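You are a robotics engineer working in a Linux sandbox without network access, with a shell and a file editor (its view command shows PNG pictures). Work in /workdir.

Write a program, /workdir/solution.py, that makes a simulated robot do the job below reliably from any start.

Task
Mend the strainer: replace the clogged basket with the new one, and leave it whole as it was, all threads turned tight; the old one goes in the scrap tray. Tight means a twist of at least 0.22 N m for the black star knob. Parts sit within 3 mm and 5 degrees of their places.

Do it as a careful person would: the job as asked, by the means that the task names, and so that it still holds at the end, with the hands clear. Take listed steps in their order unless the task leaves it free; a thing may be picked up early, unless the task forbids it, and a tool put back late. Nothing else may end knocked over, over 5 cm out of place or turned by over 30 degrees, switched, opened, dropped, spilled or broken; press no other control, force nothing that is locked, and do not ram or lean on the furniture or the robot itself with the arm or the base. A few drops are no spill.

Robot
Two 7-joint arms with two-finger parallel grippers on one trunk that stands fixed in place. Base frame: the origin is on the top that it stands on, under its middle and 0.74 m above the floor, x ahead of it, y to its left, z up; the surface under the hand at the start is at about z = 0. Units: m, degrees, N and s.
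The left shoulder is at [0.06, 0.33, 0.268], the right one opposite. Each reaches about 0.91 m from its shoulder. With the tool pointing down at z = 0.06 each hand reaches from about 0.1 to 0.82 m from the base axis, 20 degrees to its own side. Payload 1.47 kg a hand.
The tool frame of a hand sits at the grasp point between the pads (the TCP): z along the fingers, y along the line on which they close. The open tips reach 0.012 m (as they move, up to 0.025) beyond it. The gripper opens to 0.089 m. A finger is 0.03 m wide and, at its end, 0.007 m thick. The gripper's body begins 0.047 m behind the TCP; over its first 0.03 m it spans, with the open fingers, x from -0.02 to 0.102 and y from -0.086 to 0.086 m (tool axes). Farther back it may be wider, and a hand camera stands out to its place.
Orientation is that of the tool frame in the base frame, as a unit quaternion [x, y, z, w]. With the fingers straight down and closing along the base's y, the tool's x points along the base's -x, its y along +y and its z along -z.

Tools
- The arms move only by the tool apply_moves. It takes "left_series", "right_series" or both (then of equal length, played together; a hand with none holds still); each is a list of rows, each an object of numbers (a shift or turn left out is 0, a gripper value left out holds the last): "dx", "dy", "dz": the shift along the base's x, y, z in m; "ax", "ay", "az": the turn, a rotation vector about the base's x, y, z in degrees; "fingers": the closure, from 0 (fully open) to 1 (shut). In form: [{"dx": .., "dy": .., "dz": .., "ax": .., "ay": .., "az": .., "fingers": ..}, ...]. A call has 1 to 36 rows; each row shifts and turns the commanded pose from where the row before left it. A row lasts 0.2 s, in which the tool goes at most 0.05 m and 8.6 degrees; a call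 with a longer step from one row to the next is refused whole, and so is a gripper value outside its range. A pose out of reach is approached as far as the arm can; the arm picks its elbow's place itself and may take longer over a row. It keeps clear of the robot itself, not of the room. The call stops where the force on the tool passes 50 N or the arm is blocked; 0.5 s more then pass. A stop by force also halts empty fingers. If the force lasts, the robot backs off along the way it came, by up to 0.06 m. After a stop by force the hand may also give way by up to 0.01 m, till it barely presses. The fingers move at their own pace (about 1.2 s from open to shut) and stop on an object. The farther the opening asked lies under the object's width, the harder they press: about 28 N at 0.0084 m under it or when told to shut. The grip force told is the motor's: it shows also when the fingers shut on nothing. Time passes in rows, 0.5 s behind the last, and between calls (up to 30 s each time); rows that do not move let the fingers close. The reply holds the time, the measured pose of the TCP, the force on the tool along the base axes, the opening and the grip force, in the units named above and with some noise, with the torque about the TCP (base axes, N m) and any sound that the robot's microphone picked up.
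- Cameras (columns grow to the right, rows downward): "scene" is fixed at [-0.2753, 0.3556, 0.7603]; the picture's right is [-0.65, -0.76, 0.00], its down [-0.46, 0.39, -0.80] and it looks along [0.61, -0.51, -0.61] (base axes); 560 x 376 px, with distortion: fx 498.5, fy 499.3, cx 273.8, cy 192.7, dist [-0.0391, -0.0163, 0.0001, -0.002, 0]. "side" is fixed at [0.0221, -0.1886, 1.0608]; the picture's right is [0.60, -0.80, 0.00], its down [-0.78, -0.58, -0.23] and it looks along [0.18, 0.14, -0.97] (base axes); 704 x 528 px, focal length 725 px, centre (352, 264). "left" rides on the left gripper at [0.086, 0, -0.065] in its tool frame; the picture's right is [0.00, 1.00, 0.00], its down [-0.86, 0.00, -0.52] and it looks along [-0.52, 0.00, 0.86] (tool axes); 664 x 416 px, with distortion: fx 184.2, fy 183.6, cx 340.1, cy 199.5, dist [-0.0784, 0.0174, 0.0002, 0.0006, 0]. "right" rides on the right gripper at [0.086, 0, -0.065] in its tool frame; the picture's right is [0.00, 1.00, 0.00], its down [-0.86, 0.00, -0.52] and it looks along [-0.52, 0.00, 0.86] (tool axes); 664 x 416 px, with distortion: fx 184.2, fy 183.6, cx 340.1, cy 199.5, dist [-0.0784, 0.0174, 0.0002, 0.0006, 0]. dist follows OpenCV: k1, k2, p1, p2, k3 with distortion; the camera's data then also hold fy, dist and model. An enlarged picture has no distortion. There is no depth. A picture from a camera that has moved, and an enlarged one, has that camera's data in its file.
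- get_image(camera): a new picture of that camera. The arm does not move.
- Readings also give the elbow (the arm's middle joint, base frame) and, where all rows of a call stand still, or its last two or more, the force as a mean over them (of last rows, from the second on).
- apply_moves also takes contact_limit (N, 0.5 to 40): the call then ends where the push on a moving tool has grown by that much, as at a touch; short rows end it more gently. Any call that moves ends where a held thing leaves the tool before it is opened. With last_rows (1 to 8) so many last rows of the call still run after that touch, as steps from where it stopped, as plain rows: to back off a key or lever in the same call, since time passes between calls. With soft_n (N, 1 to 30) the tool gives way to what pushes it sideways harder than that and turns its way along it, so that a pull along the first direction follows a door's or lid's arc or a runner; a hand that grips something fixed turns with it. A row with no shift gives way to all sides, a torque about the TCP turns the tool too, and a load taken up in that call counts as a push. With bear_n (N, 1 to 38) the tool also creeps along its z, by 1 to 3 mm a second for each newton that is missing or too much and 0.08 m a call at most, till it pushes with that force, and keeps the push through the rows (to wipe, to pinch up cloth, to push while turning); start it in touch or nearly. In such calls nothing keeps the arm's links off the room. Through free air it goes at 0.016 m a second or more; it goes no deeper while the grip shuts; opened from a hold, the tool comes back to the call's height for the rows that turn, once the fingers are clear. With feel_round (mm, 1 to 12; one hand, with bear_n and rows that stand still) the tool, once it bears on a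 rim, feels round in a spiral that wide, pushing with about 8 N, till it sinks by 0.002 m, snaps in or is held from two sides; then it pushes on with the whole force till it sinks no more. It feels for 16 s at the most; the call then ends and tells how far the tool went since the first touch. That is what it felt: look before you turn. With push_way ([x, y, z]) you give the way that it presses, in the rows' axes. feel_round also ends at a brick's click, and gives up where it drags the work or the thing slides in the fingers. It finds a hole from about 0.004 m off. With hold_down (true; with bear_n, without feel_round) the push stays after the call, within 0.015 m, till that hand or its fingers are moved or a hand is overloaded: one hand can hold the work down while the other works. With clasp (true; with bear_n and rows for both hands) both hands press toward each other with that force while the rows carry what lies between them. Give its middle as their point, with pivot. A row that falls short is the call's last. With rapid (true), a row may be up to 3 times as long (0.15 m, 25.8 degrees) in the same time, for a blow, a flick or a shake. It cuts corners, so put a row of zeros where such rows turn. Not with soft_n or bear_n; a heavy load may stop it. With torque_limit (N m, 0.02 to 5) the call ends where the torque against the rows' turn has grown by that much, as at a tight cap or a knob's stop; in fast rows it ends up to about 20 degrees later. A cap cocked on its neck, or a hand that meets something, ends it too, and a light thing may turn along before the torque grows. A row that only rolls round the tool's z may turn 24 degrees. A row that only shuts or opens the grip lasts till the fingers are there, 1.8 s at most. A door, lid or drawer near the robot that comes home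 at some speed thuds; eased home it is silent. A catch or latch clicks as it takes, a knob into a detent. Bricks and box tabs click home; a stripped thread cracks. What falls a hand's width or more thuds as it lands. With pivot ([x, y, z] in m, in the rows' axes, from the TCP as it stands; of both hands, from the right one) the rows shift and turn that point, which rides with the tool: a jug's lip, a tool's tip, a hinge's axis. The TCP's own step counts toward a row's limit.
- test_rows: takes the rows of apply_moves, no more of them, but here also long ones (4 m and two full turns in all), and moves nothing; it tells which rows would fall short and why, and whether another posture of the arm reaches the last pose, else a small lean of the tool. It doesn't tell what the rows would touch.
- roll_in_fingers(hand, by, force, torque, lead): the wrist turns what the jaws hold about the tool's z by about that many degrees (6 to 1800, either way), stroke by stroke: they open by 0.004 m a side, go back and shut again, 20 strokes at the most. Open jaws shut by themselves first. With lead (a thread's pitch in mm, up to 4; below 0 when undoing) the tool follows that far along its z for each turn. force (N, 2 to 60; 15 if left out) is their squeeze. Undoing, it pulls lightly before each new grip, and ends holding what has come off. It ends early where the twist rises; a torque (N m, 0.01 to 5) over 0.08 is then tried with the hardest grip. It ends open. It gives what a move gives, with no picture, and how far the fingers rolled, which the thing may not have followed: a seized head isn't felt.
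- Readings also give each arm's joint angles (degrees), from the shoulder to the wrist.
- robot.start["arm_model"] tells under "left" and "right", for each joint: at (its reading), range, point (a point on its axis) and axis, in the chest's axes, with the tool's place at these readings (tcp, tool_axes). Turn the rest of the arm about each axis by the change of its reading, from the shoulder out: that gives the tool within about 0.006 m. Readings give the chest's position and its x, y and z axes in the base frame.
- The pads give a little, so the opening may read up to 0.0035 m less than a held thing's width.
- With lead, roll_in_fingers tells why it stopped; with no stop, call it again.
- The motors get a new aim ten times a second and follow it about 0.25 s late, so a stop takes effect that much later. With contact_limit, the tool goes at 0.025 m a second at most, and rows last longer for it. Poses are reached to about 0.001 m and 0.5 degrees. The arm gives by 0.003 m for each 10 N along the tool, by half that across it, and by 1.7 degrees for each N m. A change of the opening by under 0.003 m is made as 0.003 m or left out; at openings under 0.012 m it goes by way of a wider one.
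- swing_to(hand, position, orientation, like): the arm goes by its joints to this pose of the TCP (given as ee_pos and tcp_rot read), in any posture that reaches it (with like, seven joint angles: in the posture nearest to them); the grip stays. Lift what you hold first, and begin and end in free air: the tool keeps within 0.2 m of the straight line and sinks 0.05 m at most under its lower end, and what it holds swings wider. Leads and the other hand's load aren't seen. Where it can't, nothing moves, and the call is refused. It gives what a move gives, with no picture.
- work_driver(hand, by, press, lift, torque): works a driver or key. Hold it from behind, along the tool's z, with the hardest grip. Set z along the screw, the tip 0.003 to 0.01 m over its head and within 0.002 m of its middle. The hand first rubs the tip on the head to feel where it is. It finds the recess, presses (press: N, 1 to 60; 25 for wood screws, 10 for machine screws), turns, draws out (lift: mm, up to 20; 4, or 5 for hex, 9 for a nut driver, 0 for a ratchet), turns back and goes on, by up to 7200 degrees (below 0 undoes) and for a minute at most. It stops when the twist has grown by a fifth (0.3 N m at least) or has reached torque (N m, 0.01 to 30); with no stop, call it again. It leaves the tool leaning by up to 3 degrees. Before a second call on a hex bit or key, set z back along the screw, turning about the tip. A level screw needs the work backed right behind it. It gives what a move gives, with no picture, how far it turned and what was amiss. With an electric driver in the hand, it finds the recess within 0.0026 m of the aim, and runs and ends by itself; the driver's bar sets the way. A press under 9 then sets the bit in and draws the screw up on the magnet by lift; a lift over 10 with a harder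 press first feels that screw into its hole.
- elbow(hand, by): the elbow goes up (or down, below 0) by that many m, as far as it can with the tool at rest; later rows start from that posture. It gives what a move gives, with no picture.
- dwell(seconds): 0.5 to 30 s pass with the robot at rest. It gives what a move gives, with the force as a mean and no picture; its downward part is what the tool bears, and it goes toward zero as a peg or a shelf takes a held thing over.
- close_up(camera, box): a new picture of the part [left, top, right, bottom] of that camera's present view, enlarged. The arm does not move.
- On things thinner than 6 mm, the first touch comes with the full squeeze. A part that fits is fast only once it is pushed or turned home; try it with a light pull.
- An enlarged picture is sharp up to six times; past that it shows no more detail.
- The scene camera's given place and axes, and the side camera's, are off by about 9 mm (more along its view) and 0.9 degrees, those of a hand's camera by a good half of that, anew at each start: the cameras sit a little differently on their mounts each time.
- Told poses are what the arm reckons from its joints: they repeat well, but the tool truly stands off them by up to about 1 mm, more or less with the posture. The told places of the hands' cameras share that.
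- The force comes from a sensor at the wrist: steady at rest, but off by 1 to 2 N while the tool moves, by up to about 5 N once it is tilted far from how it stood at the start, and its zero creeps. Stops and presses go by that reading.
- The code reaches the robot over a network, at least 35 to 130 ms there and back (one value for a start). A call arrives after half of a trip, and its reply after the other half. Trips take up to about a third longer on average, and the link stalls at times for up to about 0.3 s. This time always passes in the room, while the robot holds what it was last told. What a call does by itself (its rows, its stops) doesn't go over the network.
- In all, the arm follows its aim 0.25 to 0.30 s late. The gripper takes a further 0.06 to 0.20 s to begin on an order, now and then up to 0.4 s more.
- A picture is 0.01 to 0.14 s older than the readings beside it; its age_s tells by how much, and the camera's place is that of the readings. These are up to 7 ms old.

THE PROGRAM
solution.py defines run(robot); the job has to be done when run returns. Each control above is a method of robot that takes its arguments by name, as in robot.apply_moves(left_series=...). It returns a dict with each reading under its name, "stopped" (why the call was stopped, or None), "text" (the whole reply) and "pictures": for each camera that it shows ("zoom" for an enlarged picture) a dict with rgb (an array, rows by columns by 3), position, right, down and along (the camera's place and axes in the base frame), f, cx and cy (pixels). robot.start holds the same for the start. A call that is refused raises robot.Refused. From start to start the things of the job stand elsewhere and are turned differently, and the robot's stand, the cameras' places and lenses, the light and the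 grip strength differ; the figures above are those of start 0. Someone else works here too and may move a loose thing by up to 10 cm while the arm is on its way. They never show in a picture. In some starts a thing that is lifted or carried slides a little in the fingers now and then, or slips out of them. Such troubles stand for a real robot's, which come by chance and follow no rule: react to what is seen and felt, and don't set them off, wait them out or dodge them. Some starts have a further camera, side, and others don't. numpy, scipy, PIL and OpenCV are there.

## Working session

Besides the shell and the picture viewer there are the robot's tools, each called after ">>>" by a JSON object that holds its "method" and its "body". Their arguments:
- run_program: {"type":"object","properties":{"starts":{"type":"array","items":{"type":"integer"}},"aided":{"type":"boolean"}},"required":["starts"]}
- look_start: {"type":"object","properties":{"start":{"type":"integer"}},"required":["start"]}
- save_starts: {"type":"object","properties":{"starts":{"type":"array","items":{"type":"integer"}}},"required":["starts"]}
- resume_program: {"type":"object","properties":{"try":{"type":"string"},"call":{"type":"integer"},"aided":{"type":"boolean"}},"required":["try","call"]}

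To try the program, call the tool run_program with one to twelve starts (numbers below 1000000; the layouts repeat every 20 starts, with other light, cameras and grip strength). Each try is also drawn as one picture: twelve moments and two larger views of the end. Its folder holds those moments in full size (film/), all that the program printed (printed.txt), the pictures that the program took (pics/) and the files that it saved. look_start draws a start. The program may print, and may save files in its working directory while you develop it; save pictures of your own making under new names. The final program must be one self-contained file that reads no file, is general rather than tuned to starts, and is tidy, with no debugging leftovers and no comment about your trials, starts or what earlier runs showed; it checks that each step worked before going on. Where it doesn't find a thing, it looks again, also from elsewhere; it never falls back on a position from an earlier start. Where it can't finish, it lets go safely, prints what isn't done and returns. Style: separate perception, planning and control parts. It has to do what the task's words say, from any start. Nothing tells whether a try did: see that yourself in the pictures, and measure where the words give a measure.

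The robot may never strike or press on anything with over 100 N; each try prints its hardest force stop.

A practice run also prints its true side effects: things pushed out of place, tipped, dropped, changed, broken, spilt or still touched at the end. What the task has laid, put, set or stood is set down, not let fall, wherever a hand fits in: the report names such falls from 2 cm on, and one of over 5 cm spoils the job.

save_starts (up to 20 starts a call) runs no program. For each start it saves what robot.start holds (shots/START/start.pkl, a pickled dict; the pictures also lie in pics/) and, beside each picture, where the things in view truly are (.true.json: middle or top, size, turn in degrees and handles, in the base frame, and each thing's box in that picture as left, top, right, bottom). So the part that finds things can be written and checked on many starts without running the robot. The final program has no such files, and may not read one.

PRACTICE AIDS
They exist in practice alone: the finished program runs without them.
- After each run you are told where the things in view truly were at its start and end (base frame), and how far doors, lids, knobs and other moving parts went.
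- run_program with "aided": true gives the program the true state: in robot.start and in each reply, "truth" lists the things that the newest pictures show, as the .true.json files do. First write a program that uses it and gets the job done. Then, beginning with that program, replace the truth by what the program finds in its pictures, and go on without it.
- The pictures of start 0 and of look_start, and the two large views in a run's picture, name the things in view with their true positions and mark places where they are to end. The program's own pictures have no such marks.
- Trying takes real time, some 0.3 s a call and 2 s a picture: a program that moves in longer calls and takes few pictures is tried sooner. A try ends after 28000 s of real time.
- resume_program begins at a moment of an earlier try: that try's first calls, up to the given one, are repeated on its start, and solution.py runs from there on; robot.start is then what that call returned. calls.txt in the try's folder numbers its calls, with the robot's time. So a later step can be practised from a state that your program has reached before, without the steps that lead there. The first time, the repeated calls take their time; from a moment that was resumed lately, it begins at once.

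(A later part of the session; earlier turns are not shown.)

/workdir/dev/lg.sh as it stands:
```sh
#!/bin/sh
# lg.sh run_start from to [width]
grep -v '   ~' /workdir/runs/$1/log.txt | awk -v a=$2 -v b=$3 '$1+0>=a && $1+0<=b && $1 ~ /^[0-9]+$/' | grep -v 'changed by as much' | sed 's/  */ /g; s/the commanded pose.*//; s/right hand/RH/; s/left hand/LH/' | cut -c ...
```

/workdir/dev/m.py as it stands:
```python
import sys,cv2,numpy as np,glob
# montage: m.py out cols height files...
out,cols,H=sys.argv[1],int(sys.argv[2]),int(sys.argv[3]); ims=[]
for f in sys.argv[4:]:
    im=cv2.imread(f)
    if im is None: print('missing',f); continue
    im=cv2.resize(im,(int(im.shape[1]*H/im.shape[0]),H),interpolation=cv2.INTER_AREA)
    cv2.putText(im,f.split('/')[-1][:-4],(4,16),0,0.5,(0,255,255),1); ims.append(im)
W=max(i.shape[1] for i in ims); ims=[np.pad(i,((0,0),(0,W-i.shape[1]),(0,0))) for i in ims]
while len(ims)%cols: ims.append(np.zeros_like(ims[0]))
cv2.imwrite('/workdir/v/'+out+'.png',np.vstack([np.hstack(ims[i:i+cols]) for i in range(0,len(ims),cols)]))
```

```bash
cd /workdir; grep -n '!!' runs/017_*/log.txt | sed 's/runs.017_start//; s/log.txt:[0-9]*://; s/  */ /g' | cut -c1-110 | awk -F/ '{c[$1]++; if (c[$1]<=4) print}'; echo; n=$(grep -m1 '!! Lost the clamp' runs/017_start202/log.txt | awk '{print $1}'); dev/lg.sh 017_start202 $((n-25)) $((n+70)) 170
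```

```text
200/ 399 601.5 !! Setback the new basket would not go down into its place
200/ 500 711.4 !! Lost the magnet plug was not where it should be
201/ 496 756.0 !! Setback the second knob would not go down into its place
202/ 212 382.1 !! Lost the bell cover was not where it should be
202/ 361 595.2 !! Lost the magnet plug was not where it should be
202/ 417 686.7 !! Setback stopped in row 1 (left hand): the held thing left the tool; the commanded pose is no
202/ 508 839.1 !! Lost the bell cover was not where it should be
204/ 367 561.1 !! Lost the clamp bar was not where it should be
206/ 347 524.4 !! Setback the new basket would not go down into its place
206/ 361 539.1 !! Setback the new basket would not go down into its place
206/ 472 668.7 !! Lost the magnet plug was not where it should be
206/ 497 703.0 !! Lost the magnet plug was not where it should be
209/ 494 718.8 !! Lost the new basket was not where it should be
209/ 697 1003.4 !! Setback the second knob would not go down into its place
210/ 461 751.2 !! Setback the second knob would not go down into its place
211/ 307 496.3 !! Setback the hand met something on its way to the new basket
211/ 320 513.6 !! Setback the hand met something on its way to the new basket
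211/ 334 531.6 !! Setback the hand met something on its way to the new basket
211/ 349 550.7 !! Setback the hand met something on its way to the new basket
213/ 307 485.7 !! Lost the new basket was not where it should be
215/ 436 664.5 !! Setback the first knob would not go down into its place
217/ 568 756.1 !! Trouble it was tried too often

 755 1078.5 rest bar 0.87 [ 0.4076 0.1812 -0.0001] yaw 90 tilt 0 err [-0.4 0.2 -0.1] ttilt 0
 755 1078.5 fetch clamp bar SeatGoal
 755 1078.5 grips right 0.0s [(0.2, 90, 0), (0.4, -90, 0), (3.0, 90, 15)]
 756 1078.5 . test_rows | RH would fall short: row 1, 2, 3 (row 1: the arm is stretched; short by 0.003 m and 6.0 degrees; another posture of the arm reaches the last pos
 757 1078.5 . test_rows | RH would fall short: row 1, 2, 3 (row 1: the arm is stretched; short by 0.001 m and 6.0 degrees; another posture of the arm reaches the last pos
 758 1078.5 . test_rows | RH would fall short: row 1, 2, 3 (row 1: the arm is stretched; short by 0.003 m and 6.0 degrees; another posture of the arm reaches the last pos
 759 1078.5 . test_rows | RH would fall short: row 5, 6, 7, 8, 9, 10, 11, 12, 13, 14, 15, 16, 17 (row 5: joint 7 at its end (1 is at the shoulder); short by 0.001 m and 5
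 760 1078.5 . test_rows | RH would fall short: row 5, 6, 7, 8, 9, 10, 11, 12, 13, 14, 15, 16, 17 (row 5: joint 7 at its end (1 is at the shoulder); short by 0.001 m and 5
 761 1078.5 . test_rows | RH would fall short: row 5, 6, 7, 8, 9, 10, 11, 12, 13, 14, 15, 16, 17 (row 5: joint 7 at its end (1 is at the shoulder); short by 0.001 m and 5
 765 1083.0 at right [0.408 0.1776 0.062 ] yaw 91 lean 15 cost 3.0
 766 1083.0 rest bar 0.87 [ 0.4075 0.181 -0. ] yaw 90 tilt 0 err [-0.5 -0. -0. ] ttilt 0
 766 1083.0 grips right 0.0s [(0.2, 90, 0), (0.4, -90, 0), (3.0, 90, 15)]
 767 1083.0 . test_rows | RH would fall short: row 1, 2, 3 (row 1: the arm is stretched; short by 0.004 m and 6.0 degrees; another posture of the arm reaches the last pos
 768 1083.0 . test_rows | RH would fall short: row 1, 2, 3 (row 1: the arm is stretched; short by 0.002 m and 6.0 degrees; another posture of the arm reaches the last pos
 769 1083.0 . test_rows | RH would fall short: row 1, 2, 3 (row 1: the arm is stretched; short by 0.003 m and 6.0 degrees; another posture of the arm reaches the last pos
 770 1083.0 . test_rows | RH would fall short: row 5, 6, 7, 8, 9, 10, 11, 12, 13, 14, 15, 16, 17 (row 5: joint 7 at its end (1 is at the shoulder); short by 0.001 m and 5
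 771 1083.0 . test_rows | RH would fall short: row 5, 6, 7, 8, 9, 10, 11, 12, 13, 14, 15, 16, 17 (row 5: joint 7 at its end (1 is at the shoulder); short by 0.001 m and 5
 772 1083.0 . test_rows | RH would fall short: row 5, 6, 7, 8, 9, 10, 11, 12, 13, 14, 15, 16, 17 (row 5: joint 7 at its end (1 is at the shoulder); short by 0.001 m and 5
 775 1086.7 at right [0.4078 0.1776 0.0617] yaw 90 lean 15 cost 3.0
 776 1089.2 felt False dz -0.3 [0.1 0.6 1.3]
 777 1089.2 rest bar 0.86 [ 0.4075 0.1812 -0.0001] yaw 90 tilt 0 err [-0.5 0.2 -0.1] ttilt 0
 778 1090.9 gap 0.03
 778 1090.9 set_down SeatGoal
 778 1090.9 at right [0.4077 0.1778 0.0302] yaw 91 lean 15 NONE
 778 1090.9 set_down TableGoal
 780 1092.7 . apply_moves stopped in row 5 (RH): the held thing left the tool; 
 780 1092.7 !! Lost the clamp bar was not where it should be
 785 1098.5 search clamp bar
 786 1098.5 . test_rows | RH would fall short: row 2, 3, 4, 5, 6, 7, 8 (row 2: the arm is stretched; short by 0.009 m and 0.0 degrees; another posture of the arm reaches 
 787 1098.5 . test_rows | RH would fall short: row 2, 3, 4, 5, 6, 7, 8 (row 2: the arm is stretched; short by 0.008 m and 0.0 degrees; another posture of the arm reaches 
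 788 1098.5 . test_rows | RH would fall short: row 2, 3, 4, 5, 6, 7, 8, 9 (row 2: the arm is stretched; short by 0.009 m and 0.0 degrees; another posture of the arm reach
 789 1098.5 . test_rows | RH would fall short: row 2, 3, 4, 5, 6, 7, 8 (row 2: the arm is stretched; short by 0.009 m and 0.0 degrees; another posture of the arm reaches 
 790 1098.5 . test_rows | RH would fall short: row 2, 3, 4, 5, 6, 7 (row 2: the arm is stretched; short by 0.009 m and 0.0 degrees; another posture of the arm reaches the
 791 1098.5 . test_rows | RH would fall short: row 2, 3, 4, 5, 6, 7, 8 (row 2: the arm is stretched; short by 0.009 m and 0.0 degrees; another posture of the arm reaches 
 792 1098.5 . test_rows | RH would fall short: row 2, 3, 4, 5, 6, 7, 8 (row 2: the arm is stretched; short by 0.02 m and 6.0 degrees; another posture of the arm reaches t
 793 1098.5 . test_rows | RH would fall short: row 2, 3, 4, 5, 6, 7, 8, 9 (row 2: the arm is stretched; short by 0.004 m and 3.0 degrees; another posture of the arm reach
 794 1098.5 . test_rows | RH would fall short: row 3, 4, 5, 6, 7, 8, 9 (row 3: the arm is stretched; short by 0.029 m and 2.0 degrees; another posture of the arm reaches 
 795 1098.5 . test_rows | RH would fall short: row 3, 4, 5, 6, 7, 8 (row 3: joint 6 at its end (1 is at the shoulder); short by 0.017 m and 2.0 degrees; another posture o
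 796 1098.5 . test_rows | RH would fall short: row 2, 3, 4, 5, 6, 7, 8, 9, 10 (row 2: the arm is stretched; short by 0.009 m and 12.0 degrees; another posture of the arm 
 797 1098.5 . test_rows | RH would fall short: row 7, 8, 9 (row 7: joint 6 at its end (1 is at the shoulder); short by 0.026 m and 7.0 degrees; another posture of the arm
 798 1098.5 . test_rows | RH would fall short: row 3, 4, 5, 6, 7 (row 3: the arm is stretched; short by 0.028 m and 2.0 degrees; another posture of the arm reaches the la
 799 1098.5 . test_rows | RH would fall short: row 2, 3, 4, 5 (row 2: the arm is stretched; short by 0.019 m and 1.0 degrees; another posture of the arm reaches the last 
 800 1098.5 . test_rows | RH would fall short: row 7, 8 (row 7: joint 6 at its end (1 is at the shoulder); short by 0.007 m and 1.0 degrees; another posture of the arm re
 801 1098.5 . test_rows | RH would fall short: row 5, 6, 7, 8, 9, 10 (row 5: joint 6 at its end (1 is at the shoulder); short by 0.026 m and 4.0 degrees; another posture 
 802 1098.5 . test_rows | RH would fall short: row 3, 4, 5, 6, 7, 8, 9, 10, 11, 12, 13 (row 3: the arm is stretched; short by 0.001 m and 12.0 degrees; another posture of
 803 1098.5 . test_rows | RH would fall short: row 7, 8, 9, 10 (row 7: joint 6 at its end (1 is at the shoulder); short by 0.014 m and 5.0 degrees; another posture of the
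 804 1098.5 . test_rows | RH would fall short: row 5, 6, 7, 8, 9 (row 5: joint 6 at its end (1 is at the shoulder); short by 0.016 m and 2.0 degrees; another posture of t
 805 1098.5 . test_rows | RH would fall short: row 2, 3, 4, 5, 6, 7, 8, 9, 10, 11 (row 2: the arm is stretched; short by 0.002 m and 9.0 degrees; another posture of the a
 806 1098.5 . test_rows | RH would fall short: row 9, 10, 11 (row 9: joint 6 at its end (1 is at the shoulder); short by 0.008 m and 2.0 degrees; another posture of the a
 807 1098.5 . test_rows | RH would fall short: row 2, 3, 4, 5, 6, 7, 8 (row 2: the arm is stretched; short by 0.028 m and 2.0 degrees; another posture of the arm reaches 
 808 1098.5 . test_rows | RH would fall short: row 1, 2, 3, 4, 5, 6, 7, 8, 9 (row 1: the arm is stretched; short by 0.006 m and 0.0 degrees; another posture of the arm re
 809 1098.5 . test_rows | RH would fall short: row 3, 4, 5, 6, 7, 8, 9, 10 (row 3: the arm is stretched; short by 0.027 m and 0.0 degrees; another posture of the arm reac
 810 1098.5 . test_rows | RH would fall short: row 6, 7, 8, 9, 10 (row 6: joint 6, 7 at its end (1 is at the shoulder); short by 0.02 m and 3.0 degrees; another posture o
 811 1098.5 . test_rows | RH would fall short: row 3, 4, 5, 6, 7, 8, 9, 10, 11, 12, 13, 14, 15 (row 3: the arm is stretched; short by 0.002 m and 9.0 degrees; another pos
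 812 1098.5 . test_rows | RH would fall short: row 10, 11, 12 (row 10: joint 6, 7 at its end (1 is at the shoulder); short by 0.023 m and 7.0 degrees; another posture of 
 816 1107.9 at right [0.3674 0.0177 0.3006] yaw 56 lean 0 cost 4.1
 817 1107.9 new [[0.405, 0.153], [0.467, -0.004]] truth [([0.409, 0.18, 0.006], 0)]
 817 1107.9 cand bar 0.3s [(0.59, [0.407, 0.178], 0), (0.21, [0.407, 0.13], 0), (0.18, [0.42, 0.195], 0)]
 818 1107.9 . test_rows | RH would fall short: row 2, 3, 4, 5, 6 (row 2: joint 6, 7 at its end (1 is at the shoulder); short by 0.014 m and 6.0 degrees; another posture o
 819 1107.9 . test_rows | RH would fall short: row 3, 4, 5, 6, 7, 8, 9, 10, 11 (row 3: joint 6, 7 at its end (1 is at the shoulder); short by 0.001 m and 3.0 degrees; ano
 820 1107.9 . test_rows | RH would fall short: row 2, 3, 4, 5, 6, 7, 8, 9, 10, 11 (row 2: joint 6 at its end (1 is at the shoulder); short by 0.02 m and 1.0 degrees; anot
 821 1107.9 . test_rows | RH would fall short: row 2, 3, 4, 5 (row 2: joint 6, 7 at its end (1 is at the shoulder); short by 0.019 m and 5.0 degrees; another posture of t
 822 1107.9 . test_rows | RH would fall short: row 4, 5, 6, 7, 8, 9 (row 4: joint 6, 7 at its end (1 is at the shoulder); short by 0.004 m and 11.0 degrees; another postu
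 823 1107.9 . test_rows | RH would fall short: row 2, 3, 4, 5, 6, 7, 8, 9 (row 2: joint 6 at its end (1 is at the shoulder); short by 0.016 m and 1.0 degrees; another pos
 824 1107.9 . test_rows | RH would fall short: row 2, 3, 4, 5, 6, 7, 8, 9 (row 2: joint 6, 7 at its end (1 is at the shoulder); short by 0.004 m and 2.0 degrees; another 
 825 1107.9 . test_rows | RH would fall short: row 4, 5, 6, 7, 8, 9, 10, 11, 12, 13, 14 (row 4: joint 6, 7 at its end (1 is at the shoulder); short by 0.002 m and 13.0 de
 826 1107.9 . test_rows | RH would fall short: row 2, 3, 4, 5, 6, 7, 8, 9, 10, 11, 12, 13, 14 (row 2: joint 6 at its end (1 is at the shoulder); short by 0.018 m and 1.0 
 827 1107.9 . test_rows | RH would fall short: row 2, 3, 4, 5, 6 (row 2: joint 6, 7 at its end (1 is at the shoulder); short by 0.009 m and 4.0 degrees; another posture o
 828 1107.9 . test_rows | RH would fall short: row 4, 5, 6, 7, 8, 9, 10, 11, 12 (row 4: joint 6, 7 at its end (1 is at the shoulder); short by 0.002 m and 14.0 degrees; a
 829 1107.9 . test_rows | RH would fall short: row 3, 4, 5, 6, 7, 8, 9, 10, 11, 12 (row 3: joint 5, 6 at its end (1 is at the shoulder); short by 0.028 m and 2.0 degrees;
 830 1107.9 . test_rows | RH would fall short: row 2, 3, 4 (row 2: joint 6, 7 at its end (1 is at the shoulder); short by 0.004 m and 2.0 degrees; another posture of the 
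 831 1107.9 . test_rows | RH would fall short: row 4, 5, 6 (row 4: joint 6, 7 at its end (1 is at the shoulder); short by 0.014 m and 9.0 degrees; another posture of the 
 832 1107.9 . test_rows | RH would fall short: row 2, 3, 4, 5, 6 (row 2: joint 5, 6 at its end (1 is at the shoulder); short by 0.017 m and 0.0 degrees; another posture o
 833 1107.9 . test_rows | RH would fall short: row 3, 4, 5, 6, 7, 8, 9 (row 3: joint 6, 7 at its end (1 is at the shoulder); short by 0.016 m and 12.0 degrees; another po
 834 1107.9 . test_rows | RH would fall short: row 4, 5, 6, 7, 8, 9, 10, 11, 12, 13, 14, 15 (row 4: joint 6, 7 at its end (1 is at the shoulder); short by 0.002 m and 12.
 835 1107.9 . test_rows | RH would fall short: row 3, 4, 5, 6, 7, 8, 9, 10, 11, 12, 13, 14, 15 (row 3: joint 5, 6 at its end (1 is at the shoulder); short by 0.026 m and 
 836 1107.9 . test_rows | RH would fall short: row 3, 4, 5, 6 (row 3: joint 6, 7 at its end (1 is at the shoulder); short by 0.021 m and 12.0 degrees; another posture of 
 837 1107.9 . test_rows | RH would fall short: row 4, 5, 6, 7, 8, 9, 10, 11, 12 (row 4: joint 6, 7 at its end (1 is at the shoulder); short by 0.002 m and 12.0 degrees; a
 838 1107.9 . test_rows | RH would fall short: row 7, 8, 9, 10, 11, 12 (row 7: joint 6, 7 at its end (1 is at the shoulder); short by 0.002 m and 12.0 degrees; another po
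 839 1107.9 . test_rows | RH would fall short: row 3, 4, 5, 6 (row 3: joint 6, 7 at its end (1 is at the shoulder); short by 0.023 m and 6.0 degrees; another posture of t
 840 1107.9 . test_rows | RH would fall short: row 4, 5, 6, 7, 8, 9, 10, 11 (row 4: joint 6, 7 at its end (1 is at the shoulder); short by 0.002 m and 12.0 degrees; anoth
 841 1107.9 . test_rows | RH would fall short: row 4, 5, 6, 7, 8, 9, 10, 11 (row 4: joint 5, 6 at its end (1 is at the shoulder); short by 0.024 m and 2.0 degrees; anothe
 842 1107.9 . test_rows | RH would fall short: row 3, 4, 5, 6, 7, 8, 9 (row 3: joint 6, 7 at its end (1 is at the shoulder); short by 0.01 m and 8.0 degrees; another post
 843 1107.9 . test_rows | RH would fall short: row 4, 5, 6, 7, 8, 9, 10, 11, 12, 13, 14 (row 4: joint 6, 7 at its end (1 is at the shoulder); short by 0.003 m and 13.0 de
 844 1107.9 . test_rows | RH would fall short: row 6, 7, 8, 9, 10, 11, 12, 13, 14 (row 6: joint 6, 7 at its end (1 is at the shoulder); short by 0.001 m and 6.0 degrees; 
 845 1107.9 . test_rows | RH would fall short: row 3, 4 (row 3: joint 6, 7 at its end (1 is at the shoulder); short by 0.013 m and 5.0 degrees; another posture of the arm
 846 1107.9 . test_rows | RH would fall short: row 4, 5, 6, 7, 8 (row 4: joint 6, 7 at its end (1 is at the shoulder); short by 0.002 m and 13.0 degrees; another posture 
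 847 1107.9 . test_rows | RH would fall short: row 7, 8 (row 7: joint 6, 7 at its end (1 is at the shoulder); short by 0.002 m and 8.0 degrees; another posture of the arm
 848 1107.9 . test_rows | RH would fall short: row 3, 4, 5, 6, 7 (row 3: joint 6, 7 at its end (1 is at the shoulder); short by 0.027 m and 10.0 degrees; another posture 
 849 1107.9 . test_rows | RH would fall short: row 4, 5, 6, 7, 8, 9, 10, 11, 12, 13, 14 (row 4: joint 6, 7 at its end (1 is at the shoulder); short by 0.002 m and 13.0 de
 850 1107.9 . test_rows | RH would fall short: row 5, 6, 7, 8, 9, 10, 11, 12, 13, 14 (row 5: joint 5, 6 at its end (1 is at the shoulder); short by 0.011 m and 1.0 degree
```

```bash
cd /workdir && cat > dev/lg.sh <<'E'
#!/bin/sh
# lg.sh run_start from to [width]
grep -v '   ~' /workdir/runs/$1/log.txt | awk -v a=$2 -v b=$3 '$1+0>=a && $1+0<=b && $1 ~ /^[0-9]+$/' | grep -v 'changed by as much' | sed 's/  */ /g; s/the commanded pose.*//; s/right hand/RH/; s/left hand/LH/' | awk '/test_rows/{n++; if(n==1){w=$0; sub(/.*\(row [0-9]*: /,"",w); sub(/;.*/,"",w)}; next} {if(n) printf "   [%d short: %s]\n", n, w; n=0; print}' | cut -c1-${4:-150}
E
dev/lg.sh 017_start202 405 430 130; echo ...; dev/lg.sh 017_start202 500 756 130 | grep -v 'grips\|felt'
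```

```text
 408 665.0 at left [ 0.4463 -0.2194 0.3252] yaw 180 lean -15 cost 5.4
 409 665.0 rest plug 0.94 [ 0.4505 -0.2207 -0.0001] yaw 0 tilt 0 err [ 0.5 -0.7 -0.6] ttilt 0
 409 665.0 grips left 0.1s [(5.6, -165, -30), (5.8, -165, -15), (5.8, 180, -15)]
 413 669.5 at left [ 0.4444 -0.2221 0.3198] yaw -165 lean -30 cost 5.6
 415 684.8 felt False dz 2.1 [-1.3 1.4 6.2]
 416 684.8 rest plug 0.64 [ 0.4527 -0.2217 -0.0002] yaw 0 tilt 0 err [ 1.7 -0.7 -0.7] ttilt 0
 417 686.7 . apply_moves stopped in row 1 (LH): the held thing left the tool; 
 417 686.7 !! Setback stopped in row 1 (LH): the held thing left the tool; 
 420 690.1 fetch magnet plug SeatGoal
 420 690.1 grips left 0.1s [(5.8, -165, -30), (5.9, -165, -15), (6.1, 180, -30)]
 424 695.1 at left [ 0.4468 -0.2241 0.3209] yaw -165 lean -30 cost 5.8
 425 695.1 rest plug 0.92 [ 0.4557 -0.2224 -0.0002] yaw 0 tilt 0 err [ 0.7 -0.4 -0.7] ttilt 0
 425 695.1 grips left 0.1s [(6.5, -165, -30), (6.7, 180, -30), (7.2, 180, -15)]
 429 699.0 at left [ 0.4501 -0.2246 0.3196] yaw -165 lean -30 cost 6.5
...
 502 831.6 at right [ 0.5323 -0.4581 0.0707] yaw 120 lean -11 cost 3.3
 503 834.1 let_go bell cover
 508 839.1 at right [ 0.5322 -0.4581 0.1104] yaw 120 lean -11 cost 0.0
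 508 839.1 !! Lost the bell cover was not where it should be
 512 843.0 search bell cover
 516 850.8 at right [ 0.5046 -0.4117 0.3003] yaw -10 lean 0 cost 0.0
 517 850.8 new [[0.512, -0.464]] truth [([0.524, -0.463, 0.036], 90)]
 517 850.8 cand bell 0.8s [(0.29, [0.679, -0.189], 0), (0.26, [0.57, 0.044], 0), (0.25, [0.612, -0.232], 0)]
 521 856.9 at right [ 0.5121 -0.4643 0.3005] yaw -87 lean 0 cost 0.1
 524 862.1 at right [ 0.5117 -0.4645 0.3 ] yaw 53 lean 0 cost 0.1
 525 862.1 identify bell 2s 0.39 [ 0.5434 -0.4891 0.0356] yaw -151 tilt 90 err [-7.2 20.9 -0.3] ttilt 90
 529 869.4 at right [ 0.5039 -0.4121 0.3001] yaw 119 lean 0 cost 0.3
 530 869.4 new [[0.521, -0.467]] truth [([0.524, -0.463, 0.036], 90)]
 530 869.4 cand bell 0.8s [(0.3, [0.522, -0.43], 0), (0.29, [0.517, -0.219], 0), (0.27, [0.709, -0.256], 0)]
 533 873.0 at right [ 0.5212 -0.467 0.3002] yaw 119 lean 0 cost 0.3
 538 879.9 at right [ 0.5215 -0.4667 0.3003] yaw -16 lean 0 cost 0.0
 541 884.9 at right [ 0.5215 -0.4668 0.3 ] yaw -151 lean -0 cost 0.3
 542 884.9 identify bell 3s 0.66 [ 0.4961 -0.4159 0.0361] yaw 30 tilt 90 err [-0.6 0.5 0.1] ttilt 90
 542 884.9 fetch bell cover SeatGoal
 545 893.1 at right [ 0.5252 -0.4658 0.1135] yaw -60 lean -30 cost 0.8
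 546 893.1 rest bell 0.64 [ 0.4965 -0.4159 0.0362] yaw 30 tilt 90 err [-0.3 0.5 0. ] ttilt 90
 550 896.7 at right [ 0.5248 -0.4655 0.1135] yaw -60 lean -30 cost 0.8
 552 901.2 rest bell 0.77 [ 0.4962 -0.4159 0.0359] yaw 30 tilt 90 err [-0.6 0.5 -0.1] ttilt 90
 553 903.4 gap 0.07
 553 903.4 set_down SeatGoal
 553 903.4 at right [ 0.5253 -0.4653 0.0412] yaw -60 lean -30 NONE
 553 903.4 set_down TableGoal
 557 909.7 at right [ 0.5058 -0.458 0.0823] yaw -0 lean 60 cost 2.5
 558 909.7 held bell 0.81 moved [ 1.2 0.1 -0. ] lean 59.7 err [-0.3 0. -0. ] ttilt 0
 562 913.4 at right [ 0.5054 -0.4588 0.0816] yaw 0 lean 60 cost 2.5
 563 915.9 let_go bell cover
 568 921.0 at right [ 0.5051 -0.4587 0.1296] yaw 0 lean 60 cost 0.0
 569 921.0 rest bell 0.81 [ 0.5113 -0.4591 0.0001] yaw 0 tilt 0 err [-0.7 -0.1 0.1] ttilt 0
 569 921.0 fetch bell cover SeatGoal
 573 926.5 at right [ 0.5116 -0.4588 0.1247] yaw -15 lean 0 cost 0.0
 574 926.5 rest bell 0.74 [ 0.5116 -0.459 0.0002] yaw 1 tilt 0 err [-0.4 0. 0.2] ttilt 0
 578 930.3 at right [ 0.5118 -0.4594 0.1249] yaw -15 lean -0 cost 0.0
 580 933.5 rest bell 0.73 [ 0.5115 -0.459 0.0002] yaw 1 tilt 0 err [-0.5 0. 0.2] ttilt 0
 581 935.9 gap 0.072
 581 935.9 set_down SeatGoal
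   [1 short: joint 5, 6, 7 at its end (1 is at the shoulder)]
 587 947.2 at right [ 0.3091 -0.0997 0.2724] yaw 45 lean 0 cost 0.0
 588 947.2 held bell 0.69 moved [ 0.7 -0.7 2. ] lean -0.0 err [-0.9 -0.1 0.3] ttilt 0
 592 950.9 at right [ 0.3093 -0.1 0.2751] yaw 45 lean 0 cost 0.0
 594 960.5 let_go bell cover
 599 965.7 at right [ 0.3102 -0.1002 0.2144] yaw 45 lean 0 cost 0.0
 600 965.7 rest bell 0.87 [ 0.3095 -0.0992 0.0441] yaw 45 tilt 0 err [-0.5 0.8 0.1] ttilt 0
 600 965.7 put_on clamp bar
 600 965.7 fetch clamp bar SeatGoal
   [7 short: joint 6 at its end (1 is at the shoulder)]
 611 973.6 at right [0.4064 0.1782 0.0611] yaw 90 lean 15 cost 3.0
 612 973.6 rest bar 0.87 [ 0.4071 0.1814 -0. ] yaw 90 tilt 0 err [-0.9 0.4 -0. ] ttilt 0
   [6 short: the arm is stretched]
 622 978.2 at right [0.4076 0.1788 0.0617] yaw 90 lean 15 cost 3.0
 624 980.6 rest bar 0.86 [ 0.4069 0.1813 -0.0001] yaw 90 tilt 0 err [-1.1 0.3 -0.1] ttilt 0
 625 982.8 gap 0.03
 625 982.8 set_down SeatGoal
 625 982.8 at right [0.4071 0.1776 0.0292] yaw 90 lean 15 NONE
 625 982.8 set_down TableGoal
 629 986.4 at right [0.4081 0.1775 0.0535] yaw 90 lean 15 cost 3.1
 630 986.4 held bar 0.85 moved [ 0.2 -1.1 -0.1] lean 14.7 err [-1.1 0.4 0.4] ttilt 0
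 634 990.2 at right [0.4083 0.1767 0.0534] yaw 90 lean 15 cost 3.1
 635 992.8 let_go clamp bar
 640 997.8 at right [0.4088 0.1774 0.0621] yaw 90 lean 15 cost 0.0
 641 997.8 rest bar 0.87 [ 0.4081 0.1809 -0. ] yaw 90 tilt 0 err [-0.9 -0.1 -0. ] ttilt 0
 641 997.8 fetch clamp bar SeatGoal
   [6 short: the arm is stretched]
 651 1002.3 at right [0.4086 0.1778 0.0621] yaw 90 lean 15 cost 3.0
 652 1002.3 rest bar 0.87 [ 0.4083 0.181 -0.0001] yaw 90 tilt 0 err [-0.7 -0. -0.1] ttilt 0
   [6 short: the arm is stretched]
 662 1007.1 at right [0.4079 0.178 0.0625] yaw 90 lean 15 cost 3.0
 664 1009.5 rest bar 0.86 [ 0.4082 0.1808 -0.0001] yaw 90 tilt 0 err [-0.8 -0.2 -0.1] ttilt 0
 665 1011.3 gap 0.03
 665 1011.3 set_down SeatGoal
 665 1011.3 at right [0.4083 0.178 0.0287] yaw 90 lean 15 NONE
 665 1011.3 set_down TableGoal
 669 1014.9 at right [0.4069 0.1783 0.0539] yaw 90 lean 15 cost 3.1
 670 1014.9 held bar 0.85 moved [ 0.1 -0.7 -0.2] lean 15.2 err [-0.8 0.1 -0.7] ttilt 0
 674 1018.6 at right [0.4086 0.1787 0.0536] yaw 90 lean 15 cost 3.1
 675 1021.2 let_go clamp bar
 678 1024.5 at right [0.4073 0.1773 0.0621] yaw 90 lean 15 cost 0.0
 679 1024.5 rest bar 0.87 [0.407 0.1805 0. ] yaw 91 tilt 0 err [-1. 0.5 0. ] ttilt 0
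 679 1024.5 fetch clamp bar SeatGoal
   [6 short: the arm is stretched]
 689 1029.0 at right [0.4061 0.178 0.0611] yaw 91 lean 15 cost 3.0
 690 1029.0 rest bar 0.87 [ 0.4071 0.1806 -0.0001] yaw 91 tilt 0 err [-0.9 0.6 -0.1] ttilt 0
   [6 short: the arm is stretched]
 700 1033.6 at right [0.4068 0.1787 0.0615] yaw 90 lean 15 cost 3.0
 702 1036.0 rest bar 0.86 [ 0.4068 0.1807 -0. ] yaw 91 tilt 0 err [-1.2 0.7 -0. ] ttilt 0
 703 1037.7 gap 0.03
 703 1037.7 set_down SeatGoal
 703 1037.7 at right [0.407 0.1772 0.0287] yaw 91 lean 15 NONE
 703 1037.7 set_down TableGoal
 707 1041.4 at right [0.4076 0.1769 0.0534] yaw 90 lean 15 cost 3.1
 708 1041.4 held bar 0.85 moved [-0.2 -0.8 0.3] lean 15.0 err [-1.3 0.3 -0.7] ttilt 1
 712 1045.2 at right [0.4086 0.1775 0.0535] yaw 90 lean 16 cost 3.1
 713 1047.7 let_go clamp bar
 718 1053.7 at right [0.4093 0.1768 0.0621] yaw 90 lean 15 cost 0.0
 719 1053.7 rest bar 0.87 [0.4079 0.1804 0. ] yaw 90 tilt 0 err [-1.1 0.4 0. ] ttilt 0
 719 1053.7 fetch clamp bar SeatGoal
   [6 short: the arm is stretched]
 728 1057.4 at right [0.408 0.1773 0.0619] yaw 90 lean 15 cost 3.0
 729 1057.4 rest bar 0.87 [ 0.408 0.1803 -0.0001] yaw 90 tilt 0 err [-1. 0.3 -0.1] ttilt 0
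   [6 short: the arm is stretched]
 739 1062.1 at right [0.4082 0.1769 0.0616] yaw 90 lean 15 cost 3.0
 741 1064.5 rest bar 0.86 [ 0.4082 0.1805 -0.0002] yaw 90 tilt 0 err [-0.8 0.5 -0.2] ttilt 0
 742 1066.5 gap 0.03
 742 1066.5 set_down SeatGoal
 742 1066.5 at right [0.4079 0.178 0.0294] yaw 90 lean 15 NONE
 742 1066.5 set_down TableGoal
 745 1069.2 at right [0.4074 0.1781 0.0548] yaw 90 lean 15 cost 3.1
 746 1069.2 held bar 0.85 moved [ 0.3 -0.6 -0.2] lean 14.9 err [-0.2 -0.1 -0.5] ttilt 0
 750 1072.9 at right [0.4071 0.1784 0.0546] yaw 90 lean 14 cost 3.1
 751 1075.5 let_go clamp bar
 754 1078.5 at right [0.4082 0.1784 0.0619] yaw 90 lean 15 cost 0.0
 755 1078.5 rest bar 0.87 [ 0.4076 0.1812 -0.0001] yaw 90 tilt 0 err [-0.4 0.2 -0.1] ttilt 0
 755 1078.5 fetch clamp bar SeatGoal
```

```bash
cd /workdir && dev/lg.sh 017_start202 0 408 135 | grep -v 'felt\|gap\|stroke\|let_go' | awk 'NR<14 || NR>52' | head -120; echo ...; dev/lg.sh 017_start202 429 502 135 | grep -v 'gap\|let_go'
```

```text
 4 7.2 cand strainer 0.7s [(0.32, [0.314, -0.103], 0), (0.1, [0.32, -0.073], 0), (0.07, [0.29, -0.12], 0)]
 4 7.2 cand tray 1.6s [(0.72, [0.326, -0.439], 0), (0.65, [0.326, -0.416], 0), (0.45, [0.344, -0.45], 0)]
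 4 7.2 cand new basket 5.1s [(0.47, [0.212, 0.002], 0), (0.3, [-0.249, -0.107], 0), (0.28, [0.036, 0.032], 0)]
 4 7.2 main right
 5 18.5 calibrate
 9 23.5 at right [ 0.3142 -0.1029 0.2996] yaw -68 lean 0 cost 0.2
 13 28.0 at right [ 0.3139 -0.1028 0.3001] yaw 42 lean -0 cost 0.0
 19 34.3 at right [ 0.3139 -0.1028 0.2993] yaw 152 lean 0 cost 0.2
 21 34.3 calib 0.66 [ 0.3092 -0.0997 0. ] yaw 90 tilt 0 [-1.2 -1.6 3.1] err [-0.8 0.3 0. ] ttilt 0
 21 34.3 cand tray 1.7s [(0.73, [0.326, -0.436], 0), (0.6, [0.326, -0.413], 0), (0.37, [0.356, -0.436], 0)]
 21 34.3 cand new basket 5.5s [(0.49, [0.215, -0.002], 0), (0.3, [0.748, -0.025], 0), (0.28, [0.748, -0.238], 0)]
 21 34.3 take_off first knob
 21 34.3 unscrew first knob
 202 362.1 at right [ 0.3091 -0.0996 0.2137] yaw 46 lean 0 cost 0.0
 203 362.1 rest bell 0.86 [ 0.3092 -0.0997 0.044 ] yaw 90 tilt 0 err [-0.8 0.3 -0. ] ttilt 0
 203 362.1 grips right 0.0s [(0.0, 45, 0), (0.2, -45, 0), (0.2, 135, 0)]
 207 365.8 at right [ 0.3087 -0.0991 0.214 ] yaw 45 lean -0 cost 0.0
 209 371.2 rest bell 0.67 [ 0.3095 -0.0998 0.0441] yaw 90 tilt 0 err [-0.5 0.2 0.1] ttilt 0
 210 373.4 set_down TableGoal
 212 382.1 . apply_moves stopped in row 36 (RH): the held thing left the tool; 
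 212 382.1 !! Lost the bell cover was not where it should be
 215 386.2 search bell cover
 217 387.8 at right [ 0.5105 -0.4559 0.3001] yaw -16 lean 0 cost 0.0
 218 387.8 new [] truth [([0.421, -0.018, 0.036], 90)]
 218 387.8 cand bell 0.8s [(0.28, [0.721, -0.079], 0), (0.26, [0.613, -0.203], 0), (0.25, [0.673, -0.132], 0)]
 222 395.3 at right [ 0.5104 -0.456 0.3 ] yaw 115 lean -0 cost 0.3
 223 395.3 new [] truth [([0.421, -0.018, 0.036], 90)]
 223 395.3 cand bell 0.7s [(0.28, [0.703, -0.233], 0), (0.26, [0.726, -0.282], 0), (0.25, [0.696, -0.289], 0)]
 227 405.8 at right [ 0.5108 -0.4555 0.2995] yaw -146 lean -0 cost 0.3
 228 405.8 new [] truth [([0.421, -0.018, 0.036], 90)]
 228 405.8 cand bell 0.8s [(0.27, [0.522, -0.319], 0), (0.23, [0.505, -0.162], 0), (0.23, [0.559, -0.786], 0)]
 232 411.3 at right [ 0.6803 -0.4568 0.2994] yaw -90 lean -0 cost 2.9
 233 411.3 new [] truth [([0.421, -0.018, 0.036], 90)]
 233 411.3 cand bell 0.7s [(0.2, [0.718, -0.126], 0), (0.2, [0.658, -0.306], 0), (0.19, [0.725, -0.066], 0)]
 237 419.6 at right [ 0.3094 -0.1007 0.3006] yaw -28 lean 0 cost 0.1
 242 426.5 at right [ 0.3098 -0.1002 0.2995] yaw 112 lean -0 cost 0.1
 243 426.5 identify bell 3s 0.38 [0.4049 0.0342 0.0403] yaw 12 tilt 88 err [-2.4 -0. 5.9] ttilt 90
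 247 437.7 at right [ 0.3259 -0.4354 0.2999] yaw -92 lean -0 cost 0.1
 252 444.6 at right [ 0.3262 -0.4361 0.2992] yaw 48 lean -0 cost 0.1
 253 444.6 identify bell 3s 0.15 [ 0.3728 -0.5965 0.0402] yaw -165 tilt 90 err [ -61.7 -526.2 3.9] ttilt 90
 257 453.9 at right [ 0.6802 -0.4564 0.2999] yaw 70 lean -0 cost 2.9
 258 453.9 new [] truth [([0.421, -0.018, 0.036], 90)]
 258 453.9 cand bell 0.6s [(0.27, [0.778, -0.773], 0), (0.25, [0.743, -0.619], 0), (0.24, [0.736, -0.312], 0)]
 262 462.2 at right [ 0.3907 -0.2466 0.3004] yaw -65 lean -0 cost 3.3
 263 462.2 new [[0.424, -0.043]] truth [([0.421, -0.018, 0.036], 90)]
 263 462.2 cand bell 0.8s [(0.28, [0.738, -0.26], 0), (0.27, [0.666, -0.129], 0), (0.26, [0.775, -0.242], 0)]
 267 467.7 at right [ 0.3847 -0.0429 0.3001] yaw -62 lean -0 cost 1.7
 272 475.3 at right [ 0.3839 -0.0029 0.2998] yaw 108 lean 0 cost 1.5
 273 475.3 identify bell 2s 0.69 [0.4062 0.0351 0.0361] yaw 15 tilt 90 err [-0.4 1.1 0.2] ttilt 90
 273 475.3 take_off magnet plug
 273 475.3 fetch magnet plug TableGoal
 273 475.3 grips right 0.0s [(0.0, 45, 0), (0.2, -45, 0), (0.2, 135, 0)]
 277 482.7 at right [ 0.3092 -0.0996 0.191 ] yaw 45 lean 0 cost 0.0
 278 482.7 rest plug 0.83 [ 0.309 -0.1001 0.088 ] yaw 90 tilt 0 err [-1. -0.1 -0.5] ttilt 0
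 278 482.7 grips right 0.0s [(0.0, 45, 0), (0.2, -45, 0), (0.2, 135, 0)]
 282 486.2 at right [ 0.3094 -0.0992 0.1906] yaw 46 lean 0 cost 0.0
 284 489.8 rest plug 0.68 [ 0.3093 -0.0997 0.0879] yaw 90 tilt 0 err [-0.7 0.3 -0.6] ttilt 0
 285 491.5 set_down TableGoal
 289 498.9 at right [ 0.3695 -0.2598 0.0691] yaw 75 lean 0 cost 1.9
 290 498.9 held plug 0.42 moved [-0.3 -0.3 0.4] lean 0.0 err [-0.8 -0.1 -0.3] ttilt 0
 294 502.6 at right [ 0.3704 -0.26 0.0702] yaw 75 lean -0 cost 1.9
 300 509.8 at right [ 0.3691 -0.2596 0.0849] yaw 75 lean 0 cost 0.0
 301 509.8 rest plug 0.87 [ 0.3696 -0.2581 -0. ] yaw 75 tilt 0 err [-0.4 -0.1 -0.5] ttilt 0
 301 509.8 scrap clogged basket
 301 509.8 fetch clogged basket TrayGoal
 301 509.8 grips right 0.2s [(0.3, 45, 0), (0.5, -45, 0), (0.5, 135, 0)]
 305 516.0 at right [ 0.3097 -0.1003 0.1961] yaw 46 lean 0 cost 0.3
 306 516.0 rest old basket 0.89 [ 0.3095 -0.0996 0.03 ] yaw 91 tilt 0 err [-0.5 0.4 -0. ] ttilt 0
 306 516.0 grips right 0.2s [(0.3, 45, 0), (0.5, -45, 0), (0.5, 135, 0)]
 310 519.8 at right [ 0.3096 -0.1002 0.1963] yaw 46 lean 0 cost 0.3
 312 525.7 rest old basket 0.79 [ 0.3094 -0.1001 0.03 ] yaw 91 tilt 0 err [-0.6 -0.1 0. ] ttilt 0
 313 527.9 set_down TrayGoal
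 316 536.4 at right [ 0.3367 -0.4361 0.1299] yaw -60 lean 0 cost 0.3
 317 536.4 rest tray 0.88 [ 0.3295 -0.4399 -0. ] yaw 90 tilt 0 err [-0.5 0.1 -0. ] ttilt 0
 318 536.4 held old basket 0.80 moved [-0.4 0.3 0.2] lean 0.1 err [-1. 1.3 -0.2] ttilt 1
 322 541.0 at right [ 0.3301 -0.4401 0.0937] yaw -60 lean 0 cost 0.2
 328 548.4 at right [ 0.3299 -0.4403 0.1199] yaw -60 lean 0 cost 0.0
 329 548.4 rest old basket 0.87 [ 0.3291 -0.4406 0.004 ] yaw -61 tilt 0 err [-0.9 0.4 0. ] ttilt 0
 329 548.4 put_on new basket
 329 548.4 fetch new basket SeatGoal
 329 548.4 grips right 0.1s [(0.1, 120, 0), (0.1, 135, 0), (0.5, 30, 0)]
 333 558.0 at right [ 0.2148 -0.0018 0.1161] yaw 135 lean -0 cost 0.1
 334 558.0 rest new basket 0.78 [ 0.2171 -0.0019 0. ] yaw 1 tilt 0 err [-0.9 0.1 0. ] ttilt 0
 334 558.0 grips right 0.1s [(0.1, 120, 0), (0.1, 135, 0), (0.6, 30, 0)]
 338 561.8 at right [ 0.2175 -0.0018 0.115 ] yaw 135 lean 0 cost 0.1
 340 565.0 rest new basket 0.70 [ 0.217 -0.002 -0. ] yaw 1 tilt 0 err [-1. 0. -0.] ttilt 0
 341 567.2 set_down SeatGoal
 345 574.0 at right [ 0.3084 -0.1004 0.1961] yaw 136 lean 0 cost 0.2
 346 574.0 held new basket 0.62 moved [-0.8 -0.1 0.1] lean 0.4 err [-0.3 0.2 -0.1] ttilt 0
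 349 576.8 at right [ 0.3088 -0.0994 0.1955] yaw 135 lean 0 cost 0.2
 355 588.3 at right [ 0.3096 -0.0982 0.1954] yaw 136 lean 0 cost 0.0
 356 588.3 rest new basket 0.76 [ 0.3086 -0.0985 0.03 ] yaw 134 tilt 0 err [-0.4 0.5 0. ] ttilt 0
 356 588.3 put_on magnet plug
 356 588.3 fetch magnet plug SeatGoal
 356 588.3 grips right 0.1s [(0.4, 75, 0), (0.7, 60, 0), (0.8, 90, 0)]
 360 595.2 at right [ 0.37 -0.2576 0.0843] yaw 75 lean -0 cost 0.4
 361 595.2 rest plug 0.03 [ 0.3586 -0.2529 -0. ] yaw 75 tilt 0 err [-91.4 -32.9 -0.5] ttilt 0
 361 595.2 !! Lost the magnet plug was not where it should be
 365 599.9 search magnet plug
 369 604.7 at right [ 0.3689 -0.2579 0.3007] yaw 13 lean 0 cost 0.0
 370 604.7 new [[0.449, -0.218], [0.416, -0.062]] truth [([0.45, -0.22, 0.018], 0)]
 370 604.7 cand plug 0.3s [(0.75, [0.451, -0.219], 0), (0.2, [0.515, -0.115], 0), (0.19, [0.535, -0.196], 0)]
 374 610.2 at right [ 0.3692 -0.2183 0.3007] yaw -54 lean 0 cost 2.1
 379 617.1 at right [ 0.3692 -0.2182 0.2999] yaw 86 lean -0 cost 2.1
 380 617.1 identify plug 2s 0.94 [ 0.4495 -0.2191 -0.0001] yaw -0 tilt 0 err [-0.5 0.9 -0.6] ttilt 0
 380 617.1 fetch magnet plug SeatGoal
 380 617.1 grips left 0.1s [(5.4, 180, -15), (6.5, -165, -30), (6.8, -165, -15)]
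 384 624.9 at right [ 0.3309 -0.2971 0.4198] yaw -0 lean 0 cost 0.0
 386 631.2 calibrate
 390 638.5 at left [ 0.3086 -0.0997 0.2996] yaw -170 lean 0 cost 0.2
 396 644.8 at left [ 0.3093 -0.1004 0.2997] yaw -60 lean -0 cost 0.0
 402 651.1 at left [ 0.3093 -0.0994 0.2998] yaw 51 lean -0 cost 0.2
 404 651.1 calib 0.62 [ 0.3102 -0.1007 0. ] yaw 90 tilt 0 [ -3.3 -5.6 -15.1] err [ -97.8 -281.7 152. ] ttilt 0
 408 665.0 at left [ 0.4463 -0.2194 0.3252] yaw 180 lean -15 cost 5.4
...
 429 699.0 at left [ 0.4501 -0.2246 0.3196] yaw -165 lean -30 cost 6.5
 431 714.6 felt True dz 3.9 [0.2 0.2 1.1]
 432 714.6 rest plug 0.59 [ 0.4573 -0.223 -0.0003] yaw 0 tilt 0 err [ 1.3 -0. -0.8] ttilt 0
 433 716.3 set_down SeatGoal
 433 716.3 at left [ 0.4506 -0.2244 0.0473] yaw -165 lean -30 NONE
 433 716.3 set_down TableGoal
 438 729.4 at left [ 0.1721 -0.0274 0.0722] yaw -60 lean -30 cost 1.4
 439 729.4 held plug 0.62 moved [-0.1 0.4 0.7] lean -30.1 err [ 0.3 -0.1 0.6] ttilt 1
 443 733.4 at left [ 0.1714 -0.0268 0.073 ] yaw -76 lean -30 cost 1.4
 444 735.8 felt True dz 4.6 [ 0.4 -0.5 -1.5]
 447 738.9 at left [ 0.1703 -0.0276 0.0871] yaw -75 lean -30 cost 0.0
 448 738.9 rest plug 0.70 [ 0.1681 -0.0203 -0.0001] yaw -76 tilt 0 err [ 0.1 -0.3 -0.6] ttilt 0
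 448 738.9 fetch magnet plug SeatGoal
 448 738.9 grips right 0.1s [(1.2, -30, 0), (1.5, 15, 0), (1.6, 0, 0)]
 452 746.8 at left [0.3305 0.297 0.42 ] yaw -0 lean -0 cost 0.0
 458 760.1 at right [ 0.1683 -0.0196 0.085 ] yaw -30 lean 0 cost 1.2
 459 760.1 rest plug 0.80 [ 0.1673 -0.0197 -0.0001] yaw -76 tilt 0 err [-0.7 0.3 -0.6] ttilt 0
 459 760.1 grips right 0.1s [(0.2, -30, 0), (0.5, 15, 0), (0.6, 0, 0)]
 463 763.8 at right [ 0.1672 -0.019 0.0839] yaw -30 lean -0 cost 0.2
 464 766.7 felt False dz -0.1 [0.3 0.3 0.3]
 465 766.7 rest plug 0.57 [ 0.1671 -0.0193 -0.0001] yaw -76 tilt 0 err [-0.9 0.7 -0.6] ttilt 0
 466 768.6 set_down SeatGoal
 470 775.7 at right [ 0.3088 -0.0992 0.1913] yaw 45 lean -0 cost 0.0
 471 775.7 held plug 0.36 moved [ 0.4 -0.4 0.3] lean -0.0 err [-0.6 -0.2 -0.6] ttilt 0
 475 779.4 at right [ 0.3095 -0.0994 0.1911] yaw 46 lean 0 cost 0.0
 476 783.5 felt True dz 3.6 [-0.1 0.5 0.6]
 481 788.2 at right [ 0.3095 -0.0993 0.1914] yaw 45 lean 0 cost 0.0
 482 788.2 rest plug 0.84 [ 0.3094 -0.0992 0.0879] yaw 44 tilt 0 err [-0.6 -0.2 -0.6] ttilt 0
 482 788.2 put_on bell cover
 482 788.2 fetch bell cover SeatGoal
 482 788.2 grips right 0.0s [(21.2, 105, -15), (21.6, 105, -30), (21.6, 105, 0)]
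 486 794.2 at right [ 0.4203 -0.0169 0.3139] yaw 106 lean -15 cost 21.2
 487 794.2 rest bell 0.75 [0.4058 0.0348 0.036 ] yaw 15 tilt 90 err [-0.8 0.8 0.1] ttilt 90
 487 794.2 grips right 0.0s [(21.2, 105, -15), (21.6, 105, -30), (21.6, 105, 0)]
 491 797.8 at right [ 0.4201 -0.0162 0.3144] yaw 105 lean -15 cost 21.2
 493 813.0 felt False dz 3.2 [0.2 0.4 0.3]
 494 813.0 rest bell 0.44 [0.4065 0.0328 0.036 ] yaw 20 tilt 90 err [ 4.1 0.1 -0.1] ttilt 90
 495 815.2 set_down SeatGoal
 495 815.2 at right [ 0.4208 -0.017 0.0451] yaw 105 lean -15 NONE
 495 815.2 set_down TableGoal
 498 828.3 at right [ 0.5098 -0.4568 0.0774] yaw 135 lean -15 cost 3.3
 499 828.3 held bell 0.60 moved [ 2.3 -0.9 3.7] lean -101.5 err [-0.2 0.2 0.6] ttilt 86
 502 831.6 at right [ 0.5323 -0.4581 0.0707] yaw 120 lean -11 cost 3.3
```

```bash
cd /workdir && python3 dev/m.py g 6 300 $(for s in 200 201 202 203 204 206 209 210 211 213 215 217; do echo runs/017_start$s/ground.png; done); ls v/g.png
```

```text
v/g.png
```

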